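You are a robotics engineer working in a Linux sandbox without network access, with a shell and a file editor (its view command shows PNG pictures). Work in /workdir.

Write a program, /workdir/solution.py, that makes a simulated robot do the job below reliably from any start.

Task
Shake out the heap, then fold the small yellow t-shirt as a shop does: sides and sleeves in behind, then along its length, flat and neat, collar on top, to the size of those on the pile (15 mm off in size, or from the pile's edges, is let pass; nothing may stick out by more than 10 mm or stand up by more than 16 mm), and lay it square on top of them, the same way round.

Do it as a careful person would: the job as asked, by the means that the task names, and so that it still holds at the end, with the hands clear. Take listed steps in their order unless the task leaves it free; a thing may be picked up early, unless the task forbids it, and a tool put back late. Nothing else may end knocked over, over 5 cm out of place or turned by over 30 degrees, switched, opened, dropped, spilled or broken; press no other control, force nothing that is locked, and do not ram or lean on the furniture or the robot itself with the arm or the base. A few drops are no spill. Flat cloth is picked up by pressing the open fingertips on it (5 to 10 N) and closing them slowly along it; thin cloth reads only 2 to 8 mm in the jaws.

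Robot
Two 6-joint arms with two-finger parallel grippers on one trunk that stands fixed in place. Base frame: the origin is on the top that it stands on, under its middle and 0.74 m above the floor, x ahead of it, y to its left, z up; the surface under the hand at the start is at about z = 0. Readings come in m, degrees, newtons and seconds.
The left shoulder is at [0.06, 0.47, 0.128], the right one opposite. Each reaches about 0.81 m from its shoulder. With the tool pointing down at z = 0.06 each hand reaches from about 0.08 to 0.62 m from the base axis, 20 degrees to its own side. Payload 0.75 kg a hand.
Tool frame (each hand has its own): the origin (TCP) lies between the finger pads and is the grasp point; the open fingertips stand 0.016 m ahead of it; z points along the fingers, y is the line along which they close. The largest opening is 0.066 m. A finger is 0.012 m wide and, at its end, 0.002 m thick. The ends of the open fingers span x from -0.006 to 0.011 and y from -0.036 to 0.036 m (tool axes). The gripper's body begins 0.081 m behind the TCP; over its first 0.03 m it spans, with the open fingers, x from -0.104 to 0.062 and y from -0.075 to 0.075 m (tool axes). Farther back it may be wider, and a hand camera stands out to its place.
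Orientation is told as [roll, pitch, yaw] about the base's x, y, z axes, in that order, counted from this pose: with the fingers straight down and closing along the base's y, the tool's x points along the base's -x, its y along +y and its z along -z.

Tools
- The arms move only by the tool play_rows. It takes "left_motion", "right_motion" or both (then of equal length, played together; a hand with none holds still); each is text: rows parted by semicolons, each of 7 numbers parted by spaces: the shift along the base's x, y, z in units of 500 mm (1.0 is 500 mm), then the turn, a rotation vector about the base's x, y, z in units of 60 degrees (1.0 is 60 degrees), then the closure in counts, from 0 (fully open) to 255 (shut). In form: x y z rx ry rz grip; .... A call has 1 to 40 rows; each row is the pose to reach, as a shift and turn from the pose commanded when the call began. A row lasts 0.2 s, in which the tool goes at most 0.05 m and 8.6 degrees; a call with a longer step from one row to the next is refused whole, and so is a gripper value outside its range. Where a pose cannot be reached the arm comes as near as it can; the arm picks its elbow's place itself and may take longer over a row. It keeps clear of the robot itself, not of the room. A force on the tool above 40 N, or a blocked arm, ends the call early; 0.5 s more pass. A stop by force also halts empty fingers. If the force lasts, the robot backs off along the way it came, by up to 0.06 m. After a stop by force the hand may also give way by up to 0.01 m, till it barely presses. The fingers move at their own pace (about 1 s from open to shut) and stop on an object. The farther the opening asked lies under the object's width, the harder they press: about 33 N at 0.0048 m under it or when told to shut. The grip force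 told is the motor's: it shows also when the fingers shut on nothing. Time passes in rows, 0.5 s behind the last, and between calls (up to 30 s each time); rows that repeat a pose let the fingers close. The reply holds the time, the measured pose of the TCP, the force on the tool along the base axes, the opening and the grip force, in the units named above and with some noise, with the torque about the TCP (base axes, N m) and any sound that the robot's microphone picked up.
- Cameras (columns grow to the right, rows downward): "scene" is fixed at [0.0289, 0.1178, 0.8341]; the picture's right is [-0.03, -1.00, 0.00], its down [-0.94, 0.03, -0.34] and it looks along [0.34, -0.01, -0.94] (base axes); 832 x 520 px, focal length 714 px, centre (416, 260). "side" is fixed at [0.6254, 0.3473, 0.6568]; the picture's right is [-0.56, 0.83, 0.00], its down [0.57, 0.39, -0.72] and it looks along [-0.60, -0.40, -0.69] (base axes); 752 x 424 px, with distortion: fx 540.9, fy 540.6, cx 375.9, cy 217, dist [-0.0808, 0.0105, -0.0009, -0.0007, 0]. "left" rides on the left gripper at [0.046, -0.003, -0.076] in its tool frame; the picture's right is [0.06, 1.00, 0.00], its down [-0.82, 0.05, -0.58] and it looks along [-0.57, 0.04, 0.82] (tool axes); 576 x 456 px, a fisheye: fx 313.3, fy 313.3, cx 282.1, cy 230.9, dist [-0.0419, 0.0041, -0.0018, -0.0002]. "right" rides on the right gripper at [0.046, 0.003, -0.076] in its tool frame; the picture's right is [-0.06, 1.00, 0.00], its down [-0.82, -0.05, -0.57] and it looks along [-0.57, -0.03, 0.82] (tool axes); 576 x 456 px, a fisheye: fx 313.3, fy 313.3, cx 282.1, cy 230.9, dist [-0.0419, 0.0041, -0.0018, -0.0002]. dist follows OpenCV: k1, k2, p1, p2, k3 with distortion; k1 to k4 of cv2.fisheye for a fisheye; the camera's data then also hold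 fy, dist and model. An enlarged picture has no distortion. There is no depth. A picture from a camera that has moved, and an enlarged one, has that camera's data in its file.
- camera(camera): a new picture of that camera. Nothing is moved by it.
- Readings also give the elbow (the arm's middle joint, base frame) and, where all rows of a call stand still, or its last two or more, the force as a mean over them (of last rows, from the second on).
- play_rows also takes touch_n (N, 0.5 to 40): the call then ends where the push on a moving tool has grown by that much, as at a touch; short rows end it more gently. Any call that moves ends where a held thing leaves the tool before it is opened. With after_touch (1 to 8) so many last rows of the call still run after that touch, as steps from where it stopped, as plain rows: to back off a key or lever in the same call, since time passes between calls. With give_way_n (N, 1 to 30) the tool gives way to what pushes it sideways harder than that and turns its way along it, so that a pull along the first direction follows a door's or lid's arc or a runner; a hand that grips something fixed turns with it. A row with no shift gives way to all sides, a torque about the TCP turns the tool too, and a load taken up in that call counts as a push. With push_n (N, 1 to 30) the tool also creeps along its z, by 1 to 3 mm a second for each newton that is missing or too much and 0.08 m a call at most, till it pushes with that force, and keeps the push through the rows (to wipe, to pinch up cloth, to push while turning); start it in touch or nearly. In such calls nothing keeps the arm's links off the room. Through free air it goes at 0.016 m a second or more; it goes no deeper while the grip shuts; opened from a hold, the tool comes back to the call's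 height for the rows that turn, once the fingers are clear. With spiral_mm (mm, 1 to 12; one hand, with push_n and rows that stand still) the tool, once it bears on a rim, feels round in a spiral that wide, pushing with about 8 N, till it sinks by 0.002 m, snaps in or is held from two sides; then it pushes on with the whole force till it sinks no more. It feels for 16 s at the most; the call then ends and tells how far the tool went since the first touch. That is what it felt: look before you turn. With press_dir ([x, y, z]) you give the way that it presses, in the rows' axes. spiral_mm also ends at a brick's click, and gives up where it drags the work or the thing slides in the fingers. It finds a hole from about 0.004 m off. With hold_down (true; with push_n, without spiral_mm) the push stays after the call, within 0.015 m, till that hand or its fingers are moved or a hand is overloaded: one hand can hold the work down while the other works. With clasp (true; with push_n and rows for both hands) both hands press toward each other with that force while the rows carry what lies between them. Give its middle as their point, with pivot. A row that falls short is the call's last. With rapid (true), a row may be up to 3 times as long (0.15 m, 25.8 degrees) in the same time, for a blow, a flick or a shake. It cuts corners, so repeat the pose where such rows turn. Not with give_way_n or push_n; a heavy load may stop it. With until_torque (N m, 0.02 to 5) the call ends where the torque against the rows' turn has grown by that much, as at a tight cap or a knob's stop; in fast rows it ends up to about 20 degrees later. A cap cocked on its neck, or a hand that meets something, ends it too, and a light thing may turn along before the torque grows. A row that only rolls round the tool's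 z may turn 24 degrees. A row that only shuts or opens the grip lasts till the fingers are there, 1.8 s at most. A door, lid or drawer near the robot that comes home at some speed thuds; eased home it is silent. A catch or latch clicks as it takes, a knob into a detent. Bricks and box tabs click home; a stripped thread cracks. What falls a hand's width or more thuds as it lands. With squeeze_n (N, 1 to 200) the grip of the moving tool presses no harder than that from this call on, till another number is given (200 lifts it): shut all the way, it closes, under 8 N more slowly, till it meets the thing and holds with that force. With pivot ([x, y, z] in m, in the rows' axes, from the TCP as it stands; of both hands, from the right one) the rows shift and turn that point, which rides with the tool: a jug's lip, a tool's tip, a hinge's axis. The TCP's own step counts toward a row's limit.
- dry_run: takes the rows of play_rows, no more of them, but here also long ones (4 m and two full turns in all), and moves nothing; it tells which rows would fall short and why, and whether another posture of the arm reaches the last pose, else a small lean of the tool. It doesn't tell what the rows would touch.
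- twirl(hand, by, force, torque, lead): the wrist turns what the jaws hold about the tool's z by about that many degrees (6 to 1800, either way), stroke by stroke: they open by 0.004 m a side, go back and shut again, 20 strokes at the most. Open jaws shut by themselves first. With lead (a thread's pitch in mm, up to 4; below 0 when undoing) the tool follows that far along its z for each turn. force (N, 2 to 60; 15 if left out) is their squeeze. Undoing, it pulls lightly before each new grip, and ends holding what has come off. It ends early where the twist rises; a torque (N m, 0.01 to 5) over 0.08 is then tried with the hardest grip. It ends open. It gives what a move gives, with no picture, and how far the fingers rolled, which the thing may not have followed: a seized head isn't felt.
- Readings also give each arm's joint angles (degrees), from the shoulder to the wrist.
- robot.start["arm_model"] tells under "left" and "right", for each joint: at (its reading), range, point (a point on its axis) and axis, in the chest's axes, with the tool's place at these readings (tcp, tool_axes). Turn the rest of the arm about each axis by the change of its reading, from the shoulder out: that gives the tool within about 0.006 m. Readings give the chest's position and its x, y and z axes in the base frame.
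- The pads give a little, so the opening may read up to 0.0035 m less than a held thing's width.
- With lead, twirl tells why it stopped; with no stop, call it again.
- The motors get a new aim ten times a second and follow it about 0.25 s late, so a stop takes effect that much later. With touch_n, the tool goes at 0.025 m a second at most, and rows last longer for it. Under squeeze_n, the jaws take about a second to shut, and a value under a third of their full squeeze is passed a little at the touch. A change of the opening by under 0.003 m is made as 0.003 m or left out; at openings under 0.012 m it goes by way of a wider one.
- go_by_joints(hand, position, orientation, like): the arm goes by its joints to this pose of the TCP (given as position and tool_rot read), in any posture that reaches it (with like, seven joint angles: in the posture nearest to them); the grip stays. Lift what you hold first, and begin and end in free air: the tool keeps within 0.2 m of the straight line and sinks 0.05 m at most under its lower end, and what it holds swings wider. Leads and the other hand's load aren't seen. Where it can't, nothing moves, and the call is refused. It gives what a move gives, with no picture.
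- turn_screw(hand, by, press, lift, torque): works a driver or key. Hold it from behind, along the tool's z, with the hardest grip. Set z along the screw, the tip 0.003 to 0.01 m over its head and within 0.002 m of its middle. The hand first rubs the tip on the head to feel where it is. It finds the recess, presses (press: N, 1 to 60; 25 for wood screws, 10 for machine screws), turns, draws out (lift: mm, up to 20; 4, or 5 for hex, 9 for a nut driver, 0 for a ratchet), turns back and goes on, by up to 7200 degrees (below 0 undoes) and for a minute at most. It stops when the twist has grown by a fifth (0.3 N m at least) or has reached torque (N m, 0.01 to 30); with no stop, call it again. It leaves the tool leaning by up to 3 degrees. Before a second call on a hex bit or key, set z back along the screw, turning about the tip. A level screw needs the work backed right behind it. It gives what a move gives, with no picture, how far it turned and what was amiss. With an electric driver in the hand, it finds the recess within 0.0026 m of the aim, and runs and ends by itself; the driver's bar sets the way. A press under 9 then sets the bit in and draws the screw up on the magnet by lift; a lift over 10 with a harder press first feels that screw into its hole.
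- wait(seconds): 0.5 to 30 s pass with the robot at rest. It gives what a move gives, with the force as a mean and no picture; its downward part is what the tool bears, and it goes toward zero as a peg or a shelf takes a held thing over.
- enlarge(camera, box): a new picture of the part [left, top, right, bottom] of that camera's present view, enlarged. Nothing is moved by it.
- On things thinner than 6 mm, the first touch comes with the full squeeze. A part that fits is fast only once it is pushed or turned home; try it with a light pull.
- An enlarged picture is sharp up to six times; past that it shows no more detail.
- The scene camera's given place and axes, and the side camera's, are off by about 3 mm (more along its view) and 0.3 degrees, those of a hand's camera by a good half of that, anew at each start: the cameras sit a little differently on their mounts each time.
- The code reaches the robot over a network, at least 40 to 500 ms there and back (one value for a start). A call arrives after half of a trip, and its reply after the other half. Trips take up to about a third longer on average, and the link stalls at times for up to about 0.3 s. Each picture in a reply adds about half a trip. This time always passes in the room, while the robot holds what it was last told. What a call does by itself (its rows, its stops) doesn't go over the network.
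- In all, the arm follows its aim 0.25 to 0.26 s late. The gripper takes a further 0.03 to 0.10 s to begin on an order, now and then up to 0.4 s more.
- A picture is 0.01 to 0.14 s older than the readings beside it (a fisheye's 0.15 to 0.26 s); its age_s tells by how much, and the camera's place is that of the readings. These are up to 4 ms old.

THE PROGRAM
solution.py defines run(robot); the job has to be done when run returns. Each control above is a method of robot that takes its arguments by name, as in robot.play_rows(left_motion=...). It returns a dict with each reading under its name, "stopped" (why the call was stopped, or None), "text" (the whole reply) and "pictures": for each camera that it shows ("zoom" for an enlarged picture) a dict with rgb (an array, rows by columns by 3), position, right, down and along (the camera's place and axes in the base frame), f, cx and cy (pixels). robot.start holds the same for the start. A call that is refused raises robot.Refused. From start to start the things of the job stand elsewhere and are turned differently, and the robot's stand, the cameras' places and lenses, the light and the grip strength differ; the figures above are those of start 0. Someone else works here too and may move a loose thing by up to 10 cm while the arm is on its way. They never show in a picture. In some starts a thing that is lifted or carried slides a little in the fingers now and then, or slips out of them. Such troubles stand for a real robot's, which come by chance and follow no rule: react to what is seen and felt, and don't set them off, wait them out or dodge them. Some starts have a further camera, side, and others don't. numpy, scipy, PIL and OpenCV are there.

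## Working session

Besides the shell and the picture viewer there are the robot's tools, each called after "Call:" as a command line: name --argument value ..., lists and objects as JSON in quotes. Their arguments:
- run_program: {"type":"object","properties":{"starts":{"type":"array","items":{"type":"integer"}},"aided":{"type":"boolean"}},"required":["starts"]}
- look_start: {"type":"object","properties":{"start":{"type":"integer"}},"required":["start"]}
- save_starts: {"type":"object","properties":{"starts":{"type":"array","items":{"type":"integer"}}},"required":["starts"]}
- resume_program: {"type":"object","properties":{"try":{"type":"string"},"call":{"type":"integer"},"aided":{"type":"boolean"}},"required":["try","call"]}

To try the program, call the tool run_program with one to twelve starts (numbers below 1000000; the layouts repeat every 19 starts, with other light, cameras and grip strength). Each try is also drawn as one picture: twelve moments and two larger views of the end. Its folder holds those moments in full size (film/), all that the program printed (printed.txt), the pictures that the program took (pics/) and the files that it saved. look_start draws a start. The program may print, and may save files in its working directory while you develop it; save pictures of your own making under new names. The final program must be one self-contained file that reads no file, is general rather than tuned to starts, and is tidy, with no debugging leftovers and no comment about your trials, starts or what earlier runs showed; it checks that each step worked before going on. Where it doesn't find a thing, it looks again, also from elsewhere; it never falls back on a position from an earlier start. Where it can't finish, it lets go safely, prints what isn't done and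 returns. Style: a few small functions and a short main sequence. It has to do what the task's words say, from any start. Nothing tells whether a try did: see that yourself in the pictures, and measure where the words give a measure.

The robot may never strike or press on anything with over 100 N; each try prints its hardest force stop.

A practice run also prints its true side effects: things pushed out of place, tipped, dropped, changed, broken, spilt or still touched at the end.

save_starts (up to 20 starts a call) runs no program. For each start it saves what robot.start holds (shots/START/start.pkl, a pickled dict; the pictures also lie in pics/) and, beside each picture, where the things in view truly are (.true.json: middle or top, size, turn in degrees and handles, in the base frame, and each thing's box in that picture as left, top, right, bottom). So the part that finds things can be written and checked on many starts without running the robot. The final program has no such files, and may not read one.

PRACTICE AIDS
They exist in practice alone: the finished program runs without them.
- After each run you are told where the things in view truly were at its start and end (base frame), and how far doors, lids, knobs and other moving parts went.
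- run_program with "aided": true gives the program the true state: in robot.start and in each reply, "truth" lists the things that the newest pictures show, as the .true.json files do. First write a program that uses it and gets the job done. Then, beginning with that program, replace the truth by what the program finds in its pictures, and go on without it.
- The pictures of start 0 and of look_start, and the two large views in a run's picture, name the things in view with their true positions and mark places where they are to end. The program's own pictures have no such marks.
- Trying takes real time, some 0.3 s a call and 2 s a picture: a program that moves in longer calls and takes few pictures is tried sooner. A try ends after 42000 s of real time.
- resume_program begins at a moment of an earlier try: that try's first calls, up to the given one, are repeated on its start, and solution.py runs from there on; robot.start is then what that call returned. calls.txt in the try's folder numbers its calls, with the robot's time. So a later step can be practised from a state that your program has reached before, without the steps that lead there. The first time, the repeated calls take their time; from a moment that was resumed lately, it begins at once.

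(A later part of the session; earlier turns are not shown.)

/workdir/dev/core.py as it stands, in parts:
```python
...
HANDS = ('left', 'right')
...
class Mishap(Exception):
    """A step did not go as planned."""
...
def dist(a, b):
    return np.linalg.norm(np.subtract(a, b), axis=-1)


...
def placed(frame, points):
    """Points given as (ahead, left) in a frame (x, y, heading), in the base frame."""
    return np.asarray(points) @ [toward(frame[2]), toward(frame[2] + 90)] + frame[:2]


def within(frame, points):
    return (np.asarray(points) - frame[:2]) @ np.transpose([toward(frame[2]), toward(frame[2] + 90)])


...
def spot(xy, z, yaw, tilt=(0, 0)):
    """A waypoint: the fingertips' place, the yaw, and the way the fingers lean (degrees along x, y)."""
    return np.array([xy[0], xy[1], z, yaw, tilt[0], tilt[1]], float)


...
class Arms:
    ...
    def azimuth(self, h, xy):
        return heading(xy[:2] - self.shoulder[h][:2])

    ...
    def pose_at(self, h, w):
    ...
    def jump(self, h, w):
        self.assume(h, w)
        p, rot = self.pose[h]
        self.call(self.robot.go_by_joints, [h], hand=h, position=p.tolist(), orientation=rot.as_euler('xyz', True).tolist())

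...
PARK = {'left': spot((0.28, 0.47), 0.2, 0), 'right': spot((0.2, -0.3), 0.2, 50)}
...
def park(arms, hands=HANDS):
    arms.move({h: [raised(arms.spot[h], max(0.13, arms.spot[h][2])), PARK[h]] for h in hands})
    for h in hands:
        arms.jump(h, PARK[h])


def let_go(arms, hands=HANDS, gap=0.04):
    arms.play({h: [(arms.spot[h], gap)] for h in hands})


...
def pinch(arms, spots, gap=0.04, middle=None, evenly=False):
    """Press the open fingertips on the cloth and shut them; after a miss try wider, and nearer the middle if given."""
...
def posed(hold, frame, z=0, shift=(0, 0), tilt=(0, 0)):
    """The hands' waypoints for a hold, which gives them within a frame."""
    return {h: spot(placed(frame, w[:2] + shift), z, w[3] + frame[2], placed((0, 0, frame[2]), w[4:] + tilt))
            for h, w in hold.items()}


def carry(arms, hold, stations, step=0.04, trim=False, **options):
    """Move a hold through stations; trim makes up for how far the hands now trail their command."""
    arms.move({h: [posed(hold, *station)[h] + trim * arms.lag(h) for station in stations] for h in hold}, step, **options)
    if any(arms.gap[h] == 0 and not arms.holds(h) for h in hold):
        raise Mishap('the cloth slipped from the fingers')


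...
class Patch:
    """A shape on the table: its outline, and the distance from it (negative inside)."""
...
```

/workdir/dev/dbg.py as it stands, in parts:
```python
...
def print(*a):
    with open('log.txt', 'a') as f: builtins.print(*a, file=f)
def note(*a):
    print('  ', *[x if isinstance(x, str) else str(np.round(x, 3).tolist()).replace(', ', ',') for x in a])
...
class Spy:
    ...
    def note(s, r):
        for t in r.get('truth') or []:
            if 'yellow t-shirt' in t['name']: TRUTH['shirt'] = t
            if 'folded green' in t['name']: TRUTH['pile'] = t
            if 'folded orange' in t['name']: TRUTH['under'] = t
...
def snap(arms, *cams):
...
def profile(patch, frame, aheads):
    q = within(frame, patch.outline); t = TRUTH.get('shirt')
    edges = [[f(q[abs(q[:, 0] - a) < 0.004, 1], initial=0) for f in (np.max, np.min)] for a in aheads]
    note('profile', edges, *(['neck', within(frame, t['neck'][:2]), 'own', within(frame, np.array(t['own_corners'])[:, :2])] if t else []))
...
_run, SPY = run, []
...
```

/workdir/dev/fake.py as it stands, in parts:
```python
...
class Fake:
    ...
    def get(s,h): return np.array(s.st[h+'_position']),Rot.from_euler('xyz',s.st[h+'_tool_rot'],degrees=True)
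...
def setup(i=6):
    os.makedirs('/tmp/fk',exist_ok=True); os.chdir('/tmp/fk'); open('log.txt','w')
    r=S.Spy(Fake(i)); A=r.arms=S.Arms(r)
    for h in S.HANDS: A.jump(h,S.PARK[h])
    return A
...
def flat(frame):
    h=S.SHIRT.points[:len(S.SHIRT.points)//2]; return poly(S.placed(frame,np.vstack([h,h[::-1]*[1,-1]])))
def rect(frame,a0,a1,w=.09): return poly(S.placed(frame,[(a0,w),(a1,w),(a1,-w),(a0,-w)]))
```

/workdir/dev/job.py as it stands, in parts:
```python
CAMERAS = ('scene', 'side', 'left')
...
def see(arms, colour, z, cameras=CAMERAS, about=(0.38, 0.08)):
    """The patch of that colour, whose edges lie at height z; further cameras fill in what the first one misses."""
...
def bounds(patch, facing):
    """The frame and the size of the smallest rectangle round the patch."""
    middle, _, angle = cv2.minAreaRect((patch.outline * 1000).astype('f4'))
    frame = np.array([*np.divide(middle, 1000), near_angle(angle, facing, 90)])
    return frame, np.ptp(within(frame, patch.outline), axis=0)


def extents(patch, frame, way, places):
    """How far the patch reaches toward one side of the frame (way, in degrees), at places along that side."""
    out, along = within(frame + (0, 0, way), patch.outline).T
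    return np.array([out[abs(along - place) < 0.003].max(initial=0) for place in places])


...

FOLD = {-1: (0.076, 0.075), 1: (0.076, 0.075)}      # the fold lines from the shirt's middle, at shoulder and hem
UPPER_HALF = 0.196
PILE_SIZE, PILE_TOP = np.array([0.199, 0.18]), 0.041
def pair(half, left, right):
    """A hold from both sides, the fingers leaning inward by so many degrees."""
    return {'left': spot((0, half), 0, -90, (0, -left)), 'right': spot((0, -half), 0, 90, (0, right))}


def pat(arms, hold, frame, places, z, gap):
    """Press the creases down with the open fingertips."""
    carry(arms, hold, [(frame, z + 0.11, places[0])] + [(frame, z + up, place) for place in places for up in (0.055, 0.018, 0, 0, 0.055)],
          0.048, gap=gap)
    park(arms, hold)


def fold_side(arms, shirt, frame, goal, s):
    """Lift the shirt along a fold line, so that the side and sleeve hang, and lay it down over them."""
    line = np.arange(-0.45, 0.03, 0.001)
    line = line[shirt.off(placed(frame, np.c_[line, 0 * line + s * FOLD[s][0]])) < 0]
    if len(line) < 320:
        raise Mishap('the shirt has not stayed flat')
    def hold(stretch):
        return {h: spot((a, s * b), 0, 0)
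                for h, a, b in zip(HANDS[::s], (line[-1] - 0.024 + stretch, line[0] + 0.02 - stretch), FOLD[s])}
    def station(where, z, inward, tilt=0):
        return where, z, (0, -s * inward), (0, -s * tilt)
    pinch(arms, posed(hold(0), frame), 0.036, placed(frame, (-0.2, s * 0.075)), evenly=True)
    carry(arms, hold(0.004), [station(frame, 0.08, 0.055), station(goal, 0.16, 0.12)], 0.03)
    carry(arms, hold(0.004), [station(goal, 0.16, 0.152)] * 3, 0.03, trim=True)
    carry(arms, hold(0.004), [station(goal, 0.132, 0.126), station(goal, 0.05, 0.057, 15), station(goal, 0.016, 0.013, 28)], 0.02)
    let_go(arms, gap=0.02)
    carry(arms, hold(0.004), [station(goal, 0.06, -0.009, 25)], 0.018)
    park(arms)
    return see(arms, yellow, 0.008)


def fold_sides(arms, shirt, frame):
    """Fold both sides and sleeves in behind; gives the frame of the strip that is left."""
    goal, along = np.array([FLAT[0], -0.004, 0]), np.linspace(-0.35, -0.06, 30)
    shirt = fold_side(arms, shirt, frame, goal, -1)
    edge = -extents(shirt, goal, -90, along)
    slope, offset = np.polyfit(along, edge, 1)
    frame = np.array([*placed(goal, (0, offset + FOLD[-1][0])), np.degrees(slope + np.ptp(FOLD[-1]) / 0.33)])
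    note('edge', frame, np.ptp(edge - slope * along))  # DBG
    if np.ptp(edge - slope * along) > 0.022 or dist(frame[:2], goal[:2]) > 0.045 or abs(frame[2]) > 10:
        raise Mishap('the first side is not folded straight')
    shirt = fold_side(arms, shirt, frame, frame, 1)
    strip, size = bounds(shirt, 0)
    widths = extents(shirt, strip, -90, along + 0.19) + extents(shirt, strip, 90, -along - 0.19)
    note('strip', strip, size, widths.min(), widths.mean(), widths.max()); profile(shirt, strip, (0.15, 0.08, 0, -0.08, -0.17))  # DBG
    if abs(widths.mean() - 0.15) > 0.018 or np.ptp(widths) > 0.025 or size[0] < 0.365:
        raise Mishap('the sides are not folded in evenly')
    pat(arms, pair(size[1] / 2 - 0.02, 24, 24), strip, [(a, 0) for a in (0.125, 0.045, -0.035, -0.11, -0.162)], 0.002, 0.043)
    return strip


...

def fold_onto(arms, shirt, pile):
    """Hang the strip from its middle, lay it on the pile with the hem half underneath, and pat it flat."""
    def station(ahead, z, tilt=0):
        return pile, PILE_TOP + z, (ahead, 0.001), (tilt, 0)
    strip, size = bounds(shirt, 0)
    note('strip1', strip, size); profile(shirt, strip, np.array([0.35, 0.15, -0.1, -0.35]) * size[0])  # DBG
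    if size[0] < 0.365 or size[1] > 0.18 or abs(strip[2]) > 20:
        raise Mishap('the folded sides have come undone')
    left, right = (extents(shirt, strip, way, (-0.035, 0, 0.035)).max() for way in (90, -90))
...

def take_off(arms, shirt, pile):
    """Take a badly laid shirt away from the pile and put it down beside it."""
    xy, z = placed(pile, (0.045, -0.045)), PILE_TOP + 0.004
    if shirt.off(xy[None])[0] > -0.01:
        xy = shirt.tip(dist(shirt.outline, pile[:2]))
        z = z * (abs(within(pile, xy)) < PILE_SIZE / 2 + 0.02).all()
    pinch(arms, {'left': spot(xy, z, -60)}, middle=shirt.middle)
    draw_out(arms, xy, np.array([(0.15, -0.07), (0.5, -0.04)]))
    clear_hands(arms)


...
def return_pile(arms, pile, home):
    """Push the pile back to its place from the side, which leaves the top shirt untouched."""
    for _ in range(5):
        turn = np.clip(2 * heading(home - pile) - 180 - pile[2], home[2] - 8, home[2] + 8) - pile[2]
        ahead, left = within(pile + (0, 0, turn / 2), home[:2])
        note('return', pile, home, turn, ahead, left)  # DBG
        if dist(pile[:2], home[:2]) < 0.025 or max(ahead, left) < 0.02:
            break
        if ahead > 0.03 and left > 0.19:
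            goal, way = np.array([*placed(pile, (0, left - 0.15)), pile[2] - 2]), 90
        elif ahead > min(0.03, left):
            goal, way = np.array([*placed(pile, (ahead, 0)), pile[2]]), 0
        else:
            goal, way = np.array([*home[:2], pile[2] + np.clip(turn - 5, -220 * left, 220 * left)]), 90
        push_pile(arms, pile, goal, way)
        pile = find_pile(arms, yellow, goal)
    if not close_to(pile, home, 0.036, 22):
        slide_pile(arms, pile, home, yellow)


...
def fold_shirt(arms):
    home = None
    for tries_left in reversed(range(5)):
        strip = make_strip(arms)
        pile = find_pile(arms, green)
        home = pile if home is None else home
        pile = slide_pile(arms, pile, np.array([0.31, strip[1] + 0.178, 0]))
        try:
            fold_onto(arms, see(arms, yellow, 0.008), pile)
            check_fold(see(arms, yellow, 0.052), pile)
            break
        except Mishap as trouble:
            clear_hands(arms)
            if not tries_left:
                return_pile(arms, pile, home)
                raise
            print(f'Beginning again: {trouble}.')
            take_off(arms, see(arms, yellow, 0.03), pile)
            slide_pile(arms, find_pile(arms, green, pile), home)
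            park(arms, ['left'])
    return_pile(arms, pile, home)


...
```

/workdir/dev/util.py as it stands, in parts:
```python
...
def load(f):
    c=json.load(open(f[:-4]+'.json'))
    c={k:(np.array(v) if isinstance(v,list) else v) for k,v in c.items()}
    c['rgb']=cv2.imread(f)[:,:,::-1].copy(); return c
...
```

```bash
cd /workdir; cp dev/job.py dev/job_024.py; cp dev/core.py dev/core_024.py; python3 - <<'E'
s=open('dev/job.py').read()
a=s.index('def fold_onto'); b=s.index('def take_off')
new='''def lay_down(arms, hold, frame):
    """Draw the hanging halves back over the pile's far edge, so that they land together, the hem half underneath."""
    def station(ahead, z, tilt=0):
        return frame, PILE_TOP + z, (ahead, -0.002), (tilt, 0)
    carry(arms, hold, [station(0.12, 0.235), station(0.165, 0.215)], 0.03)
    snap(arms, 'side')  # DBG
    for stations in [(0.165, 0.155), (0.06, 0.135)], [(-0.006, 0.097, 5)], [(-0.048, 0.05, 12), (-0.068, 0.022, 20)]:
        carry(arms, hold, [station(*numbers) for numbers in stations], 0.022, trim=True)
        snap(arms, 'side')  # DBG


def misplaced(arms, pile):
    """How far the collar half, seen past the hands, lies off its place on the pile."""
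    seen = within(pile, see(arms, yellow, 0.058, CAMERAS[:2]).outline)
    seen = seen[seen[:, 0] > 0.02]
    if len(seen) == 0 or not 0.15 < np.ptp(seen[:, 1]) < 0.21:
        return np.zeros(2)
    note('misplaced', seen[:, 0].max(), seen[:, 1].min(), seen[:, 1].max())  # DBG
    return np.array([seen[:, 0].max() - PILE_SIZE[0] / 2, (seen[:, 1].max() + seen[:, 1].min()) / 2])


def fold_onto(arms, shirt, pile):
    """Hang the strip from its middle, lay it on the pile and pat it flat."""
    strip, size = bounds(shirt, 0)
    note('strip1', strip, size); profile(shirt, strip, np.array([0.35, 0.15, -0.1, -0.35]) * size[0])  # DBG
    if size[0] < 0.365 or size[1] > 0.18 or abs(strip[2]) > 20:
        raise Mishap('the folded sides have come undone')
    left, right = (extents(shirt, strip, way, (-0.035, 0, 0.035)).max() for way in (90, -90))
    crease, hold = np.array([*placed(strip, (size[0] / 2 - UPPER_HALF, (left - right) / 2)), strip[2]]), pair(0.017, 34, 47)
    pinch(arms, posed(pair(0.019, 34, 47), crease), 0.056, evenly=True)
    carry(arms, hold, [(crease, 0.06), (crease, 0.285)], 0.03)
    lay_down(arms, hold, pile)
    aim, off = pile, misplaced(arms, pile)
    if (abs(off) > (0.008, 0.005)).any():
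        aim = np.array([*placed(pile, -off.clip(-0.02, 0.02)), pile[2]])
        carry(arms, hold, [(pile, PILE_TOP + 0.06, (-0.04, 0), (12, 0)), (pile, PILE_TOP + 0.2, (0.07, 0))], 0.025)
        lay_down(arms, hold, aim)
        misplaced(arms, pile)  # DBG
    let_go(arms, gap=0.024)
    carry(arms, hold, [(aim, PILE_TOP + 0.07, (-0.092, 0), (15, 0))], 0.015, trim=True)
    carry(arms, pair(0.12, 0, 0), [(aim, PILE_TOP + 0.14, (-0.07, 0))])
    park(arms)
    pat(arms, {'left': spot((0, 0), 0, -90)}, pile, [(a, b) for a in (-0.053, 0.038) for b in (-0.02, 0.02, 0.058, -0.058)],
        PILE_TOP + 0.008, 0.048)


def check_fold(shirt, pile):
    """Measure the folded shirt against the pile under it."""
    frame, size = bounds(shirt, pile[2])
    seen = within(pile, shirt.outline)
    overhang = np.array([seen.max(0), -seen.min(0)]) - PILE_SIZE / 2
    sticks_out = Patch(shirt.field < -0.015).off(shirt.outline).max() - 0.015
    print(f'Folded to {size[0] * 1000:.0f} x {size[1] * 1000:.0f} mm, up to {abs(overhang).max() * 1000:.0f} mm off the edges of the pile.')
    note('check', size - PILE_SIZE, overhang, sticks_out, frame[2] - pile[2])  # DBG
    if max(*abs(size - PILE_SIZE), -overhang.min()) > 0.013 or max(overhang.max(), sticks_out) > 0.01 or abs(frame[2] - pile[2]) > 8:
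        raise Mishap('the folded shirt does not match the pile')


'''
s=s[:a]+new+s[b:]
s=s.replace("np.array([0.31, strip[1] + 0.178, 0])","np.array([0.28, strip[1] + 0.178, 0])")
s=s.replace("if abs(widths.mean() - 0.15) > 0.018 or np.ptp(widths) > 0.025 or size[0] < 0.365:","if max(abs(widths.mean() - 0.15), size[1] - widths.mean()) > 0.018 or np.ptp(widths) > 0.025 or size[0] < 0.365:")
# simplify FOLD
s=s.replace("FOLD = {-1: (0.076, 0.075), 1: (0.076, 0.075)}      # the fold lines from the shirt's middle, at shoulder and hem\nUPPER_HALF = 0.196",
 "FOLD, UPPER_HALF = 0.0755, 0.196           # the fold lines, from the shirt's middle and from the top of its collar")
s=s.replace("s * FOLD[s][0]","s * FOLD")
s=s.replace("""        return {h: spot((a, s * b), 0, 0)
                for h, a, b in zip(HANDS[::s], (line[-1] - 0.024 + stretch, line[0] + 0.02 - stretch), FOLD[s])}""",
"""        return {h: spot((a, s * FOLD), 0, 0) for h, a in zip(HANDS[::s], (line[-1] - 0.024 + stretch, line[0] + 0.02 - stretch))}""")
s=s.replace("offset + FOLD[-1][0])), np.degrees(slope + np.ptp(FOLD[-1]) / 0.33)])","offset + FOLD)), np.degrees(slope)])")
open('dev/job.py','w').write(s)
E
grep -n "FOLD\b" dev/job.py; cat dev/fake.py; cat dev/k5.py; python3 dev/q22.py 024 | grep packet
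```

```text
201:FOLD, UPPER_HALF = 0.0755, 0.196           # the fold lines, from the shirt's middle and from the top of its collar
220:    line = line[shirt.off(placed(frame, np.c_[line, 0 * line + s * FOLD])) < 0]
224:        return {h: spot((a, s * FOLD), 0, 0) for h, a in zip(HANDS[::s], (line[-1] - 0.024 + stretch, line[0] + 0.02 - stretch))}
243:    frame = np.array([*placed(goal, (0, offset + FOLD)), np.degrees(slope)])
"""Kinematic stand-in: checks row limits; prints lean, roll and hand gaps."""
import sys,pickle,os,builtins
sys.path.insert(0,'/workdir')
import numpy as np
from scipy.spatial.transform import Rotation as Rot
import solution as S
class Fake:
    class Refused(Exception): pass
    def __init__(s,i):
        s.start=pickle.load(open(f'/workdir/shots/{i}/start.pkl','rb')); s.st={k:v for k,v in s.start.items() if k!='pictures'}; s.st['text']=''
    def get(s,h): return np.array(s.st[h+'_position']),Rot.from_euler('xyz',s.st[h+'_tool_rot'],degrees=True)
    def put(s,h,p,r): s.st[h+'_position']=list(p); s.st[h+'_tool_rot']=list(r.as_euler('xyz',degrees=True))
    def go_by_joints(s,hand,position,orientation,**k):
        s.put(hand,position,Rot.from_euler('xyz',orientation,degrees=True)); return dict(s.st)
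    def wait(s,seconds): return dict(s.st)
    def play_rows(s,rapid=False,**k):
        notes={}
        for h in S.HANDS:
            if h+'_motion' not in k: continue
            p0,r0=pp,pr=s.get(h); rows=k[h+'_motion'].split(';'); assert len(rows)<=40
            sh=np.array([.06,.47*S.SIDE[h],.128])
            for row in rows:
                v=np.array(row.split(),float); p=p0+v[:3]*.5; r=Rot.from_rotvec(v[3:6]*60,degrees=True)*r0
                m=3 if rapid else 1
                assert np.linalg.norm(p-pp)<=.05*m and np.degrees((r*pr.inv()).magnitude())<=8.6*m and 0<=v[6]<=255
                body=p+r.apply([[x,y,.081] for x in(.104,-.062) for y in(-.075,.075)])
                if body[:,2].min()<0.0: notes[h+' body z']=round(body[:,2].min(),3)
                if np.linalg.norm(p-sh)>.76: notes[h+' far']=round(np.linalg.norm(p-sh),3)
                z=r.apply([0,0,-1]); yaw=(S.tilted(S.unit(z[:2])*np.degrees(np.arccos(min(1,-z[2])))).inv()*r).as_rotvec(degrees=True)[2]
                rel=S.near_angle(yaw-S.heading(p-sh),0)
                wr=p+r.apply([0,0,.2])-sh
                if np.hypot(*wr[:2])<.165: notes[h+' wrist']=round(np.hypot(*wr[:2]),3)
                if abs(rel)>135: notes[h+' roll']=round(rel)
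                pp,pr=p,r
            s.put(h,p,r); s.st[h+'_grip_width']=max(.003,.066*(1-v[6]/255))
        s.st['time_s']+=.2*len(rows)+.7
        return dict(s.st,text=str(notes) if notes else '')
    def enlarge(s,camera,box): return {'pictures':{'zoom':s.start['pictures'][camera]}}
    def camera(s,camera): return {'pictures':{camera:s.start['pictures'][camera]}}
def setup(i=6):
    os.makedirs('/tmp/fk',exist_ok=True); os.chdir('/tmp/fk'); open('log.txt','w')
    r=S.Spy(Fake(i)); A=r.arms=S.Arms(r)
    for h in S.HANDS: A.jump(h,S.PARK[h])
    return A
def poly(pts):
    import cv2
    m=np.zeros(S.GRID.shape[:2],'u1'); cv2.fillPoly(m,[S.to_map(pts).astype('i4')],1); return S.Patch(m>0)
def flat(frame):
    h=S.SHIRT.points[:len(S.SHIRT.points)//2]; return poly(S.placed(frame,np.vstack([h,h[::-1]*[1,-1]])))
def rect(frame,a0,a1,w=.09): return poly(S.placed(frame,[(a0,w),(a1,w),(a1,-w),(a0,-w)]))
from fake import *
A=setup(2); S.SPY.append(A.robot)
pa=A.play
def play(rows,**k):
    if len(rows)==2:
        g=[]
        for (a,_),(b,_) in zip(*rows.values()):
            P=[]
            for h,w in zip(rows,(a,b)):
                p,r=A.pose_at(h,w); P.append(p+r.apply([[.104,y,z] for y in np.linspace(-.03,.03,7) for z in (.081,.096,.111)]))
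            g.append(((P[0][:,1].min()-P[1][:,1].max()),S.dist(P[0][:,None],P[1]).min()))
        builtins.print(np.round(np.min(g,0)*1000).astype(int).tolist(),end=' ')
    pa(rows,**k)
A.play=play
st=np.array([.32,-.004,0]);p=np.array([.315,.18,0])
for S.U,S.LT,S.RT in [(.04,34,42),(0.029, 34, 44), (0.019, 35, 48)]: S.fold_onto(A,rect(st,-.195,.195,.075),p); builtins.print()
print(''.join(l for l in open('log.txt') if '!!' in l), A.reading['time_s'])
  251s 09  packet [201,186] lo [-96,-80] hi [106,105] w [184,170,159] neck [91,-18] hem [[91,77],[87,-22]] top 0.074
  247s 09  packet [209,181] lo [-107,-87] hi [105,98] w [174,181,163] neck [94,-8] hem [[65,69],[64,-34]] top 0.076
  271s 10  packet [202,174] lo [-96,-81] hi [114,93] w [173,164,155] neck [90,14] hem [[75,24],[94,-15]] top 0.074
  263s 10  packet [205,177] lo [-96,-95] hi [110,82] w [168,171,171] neck [97,-5] hem [[71,25],[92,-48]] top 0.074
  244s 09  packet [205,187] lo [-99,-83] hi [107,104] w [184,162,154] neck [97,18] hem [[77,40],[70,-34]] top 0.073
  386s 14  packet [221,182] lo [-112,-98] hi [110,86] w [178,176,150] neck [108,-14] hem [[32,17],[44,-4]] top 0.075
  303s 10  packet [232,176] lo [-126,-92] hi [106,84] w [164,173,169] neck [102,10] hem [[8,22],[29,9]] top 0.08
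  233s 09  packet [203,182] lo [-102,-77] hi [105,104] w [181,175,154] neck [80,22] hem [[90,68],[78,6]] top 0.07
  236s 09  packet [208,166] lo [-105,-74] hi [109,93] w [161,162,143] neck [90,-5] hem [[72,55],[77,3]] top 0.074
  279s 10  packet [197,174] lo [-89,-92] hi [112,80] w [171,163,155] neck [92,-9] hem [[97,30],[100,-30]] top 0.073
```

```bash
cd /workdir; cat > dev/v9.py <<'E'

LIMIT, CAP, ALL_FACES, FORCE = 0, 245, False, False
VARIANT = [0]
E
cat dev/core.py dev/job.py dev/dbg.py dev/v9.py > solution.py; cat > dev/k7.py <<'E'
from fake import *
A=setup(2); S.SPY.append(A.robot); S.touch_pictures=lambda *a:0
pa=A.play
def play(rows,**k):
    if len(rows)==2:
        g=[];o=[]
        for (a,_),(b,_) in zip(*rows.values()):
            P=[];oo=[]
            for h,w in zip(rows,(a,b)):
                p,r=A.pose_at(h,w); P.append(p+r.apply([[.104,y,z] for y in np.linspace(-.03,.03,7) for z in (.081,.096,.111)]))
                z=r.apply(S.DOWN); oo+=[np.degrees(np.arccos(min(1,-z[2]))),1000*S.dist(p+S.TIP*z,w[:3])]
            g.append(((P[0][:,1].min()-P[1][:,1].max()),S.dist(P[0][:,None],P[1]).min())); o.append(oo)
        builtins.print(np.round(a[:3],3),np.round(np.min(g,0)*1000).astype(int).tolist(),np.round(np.min(o,0))[::2],np.round(np.max(o,0)))
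    pa(rows,**k)
A.play=play
for st,p in [([.32,-.004,0],[.28,.174,0]),([.32,-.004,0],[.30,.195,6])]:
  st,p=np.array(st),np.array(p)
  S.see=lambda *a,**k:rect(p+[0,.01,0],-.1,.1,.088)
  S.fold_onto(A,rect(st,-.195,.195,.075),p); builtins.print()
print(''.join(l for l in open('log.txt') if '!!' in l), A.reading['time_s'])
E
cd dev; python3 k7.py; cd ..; grep -h "^   pile" runs/024_start*/log.txt | awk '{print $3}' | tr '\n' ' '
```

```text
[0.32  0.015 0.033] [6, 7] [3. 4.] [34.  0. 47.  0.]
[0.32  0.015 0.014] [3, 7] [35. 48.] [35.  0. 48.  0.]
[0.32  0.015 0.003] [3, 7] [35. 48.] [35.  0. 48.  0.]
[0.32  0.015 0.003] [3, 7] [34. 47.] [35.  0. 48.  0.]
[0.32  0.015 0.003] [5, 7] [34. 47.] [34.  0. 47.  0.]
[0.32  0.013 0.285] [2, 4] [34. 47.] [34.  0. 47.  0.]
[0.445 0.189 0.256] [2, 4] [34. 47.] [34.  0. 70.  0.]
[0.34  0.189 0.165] [2, 4] [34. 47.] [34.  0. 68.  0.]
[0.274 0.189 0.127] [0, 4] [34. 47.] [34.  0. 47.  0.]
[0.212 0.189 0.052] [-14, 4] [35. 48.] [38.  0. 51.  0.]
[0.35  0.191 0.241] [-6, 4] [34. 47.] [38.  0. 54.  0.]
[0.444 0.179 0.256] [24, 24] [34. 57.] [34.  0. 67.  0.]
[0.338 0.179 0.165] [2, 4] [34. 47.] [34.  0. 65.  0.]
[0.272 0.179 0.127] [0, 4] [34. 47.] [34.  0. 47.  0.]
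[0.21  0.179 0.052] [-8, 4] [35. 48.] [39.  0. 51.  0.]
[0.21  0.179 0.052] [-8, 4] [39. 51.] [39.  0. 51.  0.]
[0.186 0.181 0.1  ] [-9, 4] [35. 49.] [38.  0. 51.  0.]
[0.209 0.284 0.181] [-3, 6] [0. 4.] [31.  0. 42.  0.]
[0.28 0.47 0.2 ] [40, 40] [0. 0.] [0. 0. 4. 0.]

[0.32  0.015 0.033] [6, 7] [3. 4.] [34.  0. 47.  0.]
[0.32  0.015 0.014] [3, 7] [35. 48.] [35.  0. 48.  0.]
[0.32  0.015 0.003] [3, 7] [35. 48.] [35.  0. 48.  0.]
[0.32  0.015 0.003] [3, 7] [34. 47.] [35.  0. 48.  0.]
[0.32  0.015 0.003] [5, 7] [34. 47.] [34.  0. 47.  0.]
[0.32  0.013 0.285] [2, 4] [34. 47.] [34.  0. 47.  0.]
[0.463 0.227 0.256] [-1, 4] [34. 47.] [34.  0. 98.  0.]
[0.358 0.216 0.165] [19, 22] [34. 56.] [34.  0. 93.  0.]
[0.292 0.209 0.127] [-4, 4] [34. 47.] [34.  0. 52.  0.]
[0.231 0.203 0.052] [-14, 4] [35. 48.] [38.  0. 51.  0.]
[0.368 0.219 0.241] [-8, 4] [34. 47.] [37.  0. 65.  0.]
[0.461 0.217 0.256] [50, 52] [34. 69.] [34.  0. 88.  0.]
[0.356 0.206 0.165] [12, 16] [34. 53.] [34.  0. 85.  0.]
[0.291 0.199 0.127] [-4, 4] [34. 47.] [34.  0. 49.  0.]
[0.229 0.192 0.052] [-9, 4] [35. 48.] [39.  0. 51.  0.]
[0.229 0.192 0.052] [-9, 4] [39. 51.] [39.  0. 51.  0.]
[0.205 0.192 0.1  ] [-10, 5] [35. 49.] [38.  0. 51.  0.]
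[0.216 0.297 0.181] [-5, 7] [ 0. 10.] [31.  0. 42.  0.]
[0.28 0.47 0.2 ] [43, 49] [0. 0.] [ 0.  0. 10.  0.]

#43 76.7s/1  | l [463,227,256] e[0,0,11] F[0,1,0] w3.0 | r [466,193,256] e[0,0,11] F[-1,-2,0] w3.0 !! {'right far': np.float64(0.775)}
#45 79.4s/1  | l [358,216,165] e[0,0,11] F[0,1,0] w3.0 | r [362,182,165] e[0,0,11] F[-1,-2,0] w3.0 !! {'right far': np.float64(0.766)}
#52 87.2s/1  | l [461,217,256] e[0,0,11] F[0,1,0] w3.0 | r [464,183,256] e[0,0,11] F[-1,-2,0] w3.0 !! {'right far': np.float64(0.766)}
#54 89.7s/1  | l [356,206,165] e[0,0,11] F[0,1,0] w3.0 | r [360,172,165] e[0,0,11] F[-1,-2,0] w3.0 !! {'right far': np.float64(0.761)}
 118.4
[0.338,0.418,-34.939] [0.323,0.185,-0.704] [0.413,0.388,-12.804] [0.315,0.189,-1.479] [0.419,0.441,-31.527] [0.315,0.184,-1.603] [0.432,0.465,-24.124] [0.316,0.187,-0.372] [0.4,0.429,31.048] [0.314,0.174,0.479] [0.294,0.455,-12.366] [0.314,0.171,0.099] [0.33,0.454,-10.606] [0.319,0.197,-1.985] [0.319,0.197,-1.87] [0.323,0.443,-10.202] [0.378,0.459,-14.241] [0.317,0.164,-0.009] [0.349,0.369,22.948] [0.32,0.178,1.559] [0.335,0.408,-35.792] [0.312,0.181,0.742] [0.441,0.467,-24.236] [0.317,0.179,-1.311] 
```

```bash
cd /workdir; sed -i 's/np.array(\[0.28, strip\[1\] + 0.178, 0\])/np.array([0.275, strip[1] + 0.178, 0])/; s/station(0.165, 0.215)/station(0.16, 0.215)/; s/\[(0.165, 0.155)/[(0.16, 0.155)/' dev/job.py; cat dev/core.py dev/job.py dev/dbg.py dev/v9.py > solution.py; cat > dev/k8.py <<'E'
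from fake import *
import json,glob
A=setup(2); S.SPY.append(A.robot)
builtins.print(A.robot.start['arm_model']['left']['range'],A.robot.start['arm_model']['left']['at'])
pa=A.play; W=[]
def play(rows,**k):
    for w,_ in rows['left']:
        p,r=A.pose_at('left',w); wr=p+r.apply([0,0,.2]); W.append([*wr[:2],A.azimuth('left',wr),abs(r.apply([0,1,0])[2])*(w[2]<.02)])
    pa(rows,**k)
A.play=play
for i in range(19):
    f=glob.glob(f'/workdir/shots/{i}/pics/*scene.true.json')
    T=json.load(open(f[0])); T=T if isinstance(T,list) else T.get('things',T)
    t=[x for x in T if 'folded green' in x['name']][0]; home=np.array([*t['centre'][:2],t['yaw']+90]); seq=[]; W.clear()
    def fp(a,c,g): seq.append(np.round(g,2).tolist()); return g
    S.find_pile=fp; A.jump('left',S.PARK['left'])
    S.return_pile(A,np.array([.28,.18,0]),home); w=np.array(W)
    builtins.print(i,np.round(home,2),seq,np.round(w.min(0)[:3],2),round(w[:,3].max(),2))
print(''.join(l for l in open('log.txt') if '!!' in l), A.reading['time_s'])
E
cd dev; python3 k8.py
```

```text
[[-175.0, 175.0], [-104.0, 70.0], [0.0, 0.0], [2.0, 178.0], [-175.0, 175.0], [-105.0, 126.0], [-175.0, 175.0]] [26.96, -3.57, 0.0, 94.29, -0.02, 90.14, 26.84]
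0 [  0.34   0.41 -35.  ] [[0.34, 0.41, -33.54]] [ 2.100e-01 -5.000e-02 -6.776e+01] 0.0
1 [  0.36   0.48 -24.  ] [[0.36, 0.48, -33.53]] [ 2.300e-01 -5.000e-02 -6.776e+01] 0.0
2 [  0.37   0.45 -13.  ] [[0.28, 0.31, -2.0], [0.34, 0.31, -2.0], [0.37, 0.45, -26.0]] [ 6.000e-02 -5.000e-02 -8.971e+01] 0.2
3 [  0.32   0.41 -15.  ] [[0.32, 0.41, -26.75]] [ 2.200e-01 -5.000e-02 -6.776e+01] 0.0
4 [ 0.4   0.42 26.  ] [[0.28, 0.25, -2.0], [0.42, 0.25, -2.0], [0.4, 0.42, 13.0]] [ 4.00e-02 -5.00e-02 -9.64e+01] 0.0
5 [ 0.33  0.39 25.  ] [[0.28, 0.23, -2.0], [0.35, 0.22, -2.0], [0.33, 0.39, 12.0]] [ 4.00e-02 -5.00e-02 -9.57e+01] 0.0
6 [  0.3    0.45 -12.  ] [[0.3, 0.45, -13.38]] [ 2.500e-01 -5.000e-02 -6.776e+01] 0.0
7 [  0.42   0.38 -14.  ] [[0.28, 0.26, -2.0], [0.39, 0.25, -2.0], [0.42, 0.38, -27.0]] [ 4.000e-02 -5.000e-02 -9.654e+01] 0.0
8 [0.42 0.48 1.  ] [[0.28, 0.34, -2.0], [0.41, 0.33, -2.0], [0.42, 0.48, -12.0]] [ 8.000e-02 -5.000e-02 -8.378e+01] 0.3
9 [ 0.32  0.44 11.  ] [[0.28, 0.29, -2.0], [0.32, 0.29, -2.0], [0.32, 0.44, -2.0]] [ 4.00e-02 -5.00e-02 -9.48e+01] 0.07
10 [ 0.4   0.43 30.  ] [[0.28, 0.25, -2.0], [0.42, 0.25, -2.0], [0.4, 0.43, 17.0]] [ 4.000e-02 -5.000e-02 -9.642e+01] 0.0
11 [  0.33   0.45 -11.  ] [[0.33, 0.45, -24.0]] [ 2.400e-01 -5.000e-02 -6.776e+01] 0.0
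12 [ 0.32  0.45 -5.  ] [[0.32, 0.45, -18.0]] [ 2.500e-01 -5.000e-02 -6.776e+01] 0.0
13 [  0.42   0.44 -32.  ] [[0.28, 0.32, -2.0], [0.36, 0.32, -2.0], [0.42, 0.44, -31.18]] [ 7.000e-02 -5.000e-02 -8.796e+01] 0.23
14 [  0.32   0.46 -12.  ] [[0.32, 0.46, -20.19]] [ 2.400e-01 -5.000e-02 -6.776e+01] 0.0
15 [  0.38   0.46 -15.  ] [[0.28, 0.33, -2.0], [0.35, 0.32, -2.0], [0.38, 0.46, -28.0]] [ 7.000e-02 -5.000e-02 -8.651e+01] 0.25
16 [  0.43   0.47 -24.  ] [[0.28, 0.35, -2.0], [0.39, 0.34, -2.0], [0.43, 0.47, -30.45]] [ 9.00e-02 -5.00e-02 -8.06e+01] 0.33
17 [ 0.35  0.37 23.  ] [[0.37, 0.18, 0.0], [0.35, 0.37, 10.0]] [ 4.000e-02 -3.000e-02 -9.465e+01] 0.09
18 [  0.34   0.39 -15.  ] [[0.34, 0.39, -28.0]] [ 2.300e-01 -5.000e-02 -6.776e+01] 0.0
 391.1999999999999
```

```bash
cd /workdir; python3 - <<'E'
s=open('dev/job.py').read()
s=s.replace("""        if ahead > 0.03 and left > 0.19:
            goal, way = np.array([*placed(pile, (0, left - 0.15)), pile[2] - 2]), 90""","""        if ahead > 0.03 and pile[1] < 0.22:
            goal, way = np.array([pile[0], 0.255, pile[2] - 2]), 90""")
open('dev/job.py','w').write(s)
E
cat dev/core.py dev/job.py dev/dbg.py dev/v9.py > solution.py; cd dev; python3 k8.py | cut -c1-120; cd ..
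```

```text
[[-175.0, 175.0], [-104.0, 70.0], [0.0, 0.0], [2.0, 178.0], [-175.0, 175.0], [-105.0, 126.0], [-175.0, 175.0]] [26.96, -
0 [  0.34   0.41 -35.  ] [[0.34, 0.41, -33.54]] [ 2.100e-01 -5.000e-02 -6.776e+01] 0.0
1 [  0.36   0.48 -24.  ] [[0.36, 0.48, -33.53]] [ 2.300e-01 -5.000e-02 -6.776e+01] 0.0
2 [  0.37   0.45 -13.  ] [[0.28, 0.26, -2.0], [0.33, 0.25, -2.0], [0.37, 0.45, -26.0]] [ 4.000e-02 -5.000e-02 -9.647e+01
3 [  0.32   0.41 -15.  ] [[0.32, 0.41, -26.75]] [ 2.200e-01 -5.000e-02 -6.776e+01] 0.0
4 [ 0.4   0.42 26.  ] [[0.28, 0.26, -2.0], [0.42, 0.25, -2.0], [0.4, 0.42, 13.0]] [ 4.000e-02 -5.000e-02 -9.647e+01] 0.0
5 [ 0.33  0.39 25.  ] [[0.28, 0.26, -2.0], [0.34, 0.25, -2.0], [0.33, 0.39, 12.0]] [ 4.000e-02 -5.000e-02 -9.647e+01] 0.
6 [  0.3    0.45 -12.  ] [[0.3, 0.45, -13.38]] [ 2.500e-01 -5.000e-02 -6.776e+01] 0.0
7 [  0.42   0.38 -14.  ] [[0.28, 0.26, -2.0], [0.39, 0.25, -2.0], [0.42, 0.38, -27.0]] [ 4.000e-02 -5.000e-02 -9.647e+01
8 [0.42 0.48 1.  ] [[0.28, 0.26, -2.0], [0.4, 0.25, -2.0], [0.42, 0.48, -12.0]] [ 4.000e-02 -5.000e-02 -9.647e+01] 0.0
9 [ 0.32  0.44 11.  ] [[0.28, 0.26, -2.0], [0.32, 0.25, -2.0], [0.32, 0.44, -2.0]] [ 4.000e-02 -5.000e-02 -9.647e+01] 0.
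10 [ 0.4   0.43 30.  ] [[0.28, 0.26, -2.0], [0.42, 0.25, -2.0], [0.4, 0.43, 17.0]] [ 4.000e-02 -5.000e-02 -9.647e+01] 0.
11 [  0.33   0.45 -11.  ] [[0.33, 0.45, -24.0]] [ 2.400e-01 -5.000e-02 -6.776e+01] 0.0
12 [ 0.32  0.45 -5.  ] [[0.32, 0.45, -18.0]] [ 2.500e-01 -5.000e-02 -6.776e+01] 0.0
13 [  0.42   0.44 -32.  ] [[0.28, 0.26, -2.0], [0.34, 0.25, -2.0], [0.42, 0.44, -45.0]] [ 4.000e-02 -5.000e-02 -9.647e+0
14 [  0.32   0.46 -12.  ] [[0.32, 0.46, -20.19]] [ 2.400e-01 -5.000e-02 -6.776e+01] 0.0
15 [  0.38   0.46 -15.  ] [[0.28, 0.26, -2.0], [0.34, 0.25, -2.0], [0.38, 0.46, -28.0]] [ 4.000e-02 -5.000e-02 -9.647e+0
16 [  0.43   0.47 -24.  ] [[0.28, 0.26, -2.0], [0.37, 0.25, -2.0], [0.43, 0.47, -37.0]] [ 4.000e-02 -5.000e-02 -9.647e+0
17 [ 0.35  0.37 23.  ] [[0.28, 0.26, -2.0], [0.36, 0.25, -2.0], [0.35, 0.37, 10.0]] [ 4.000e-02 -5.000e-02 -9.647e+01] 0
18 [  0.34   0.39 -15.  ] [[0.34, 0.39, -28.0]] [ 2.300e-01 -5.000e-02 -6.776e+01] 0.0
 401.7999999999998
```

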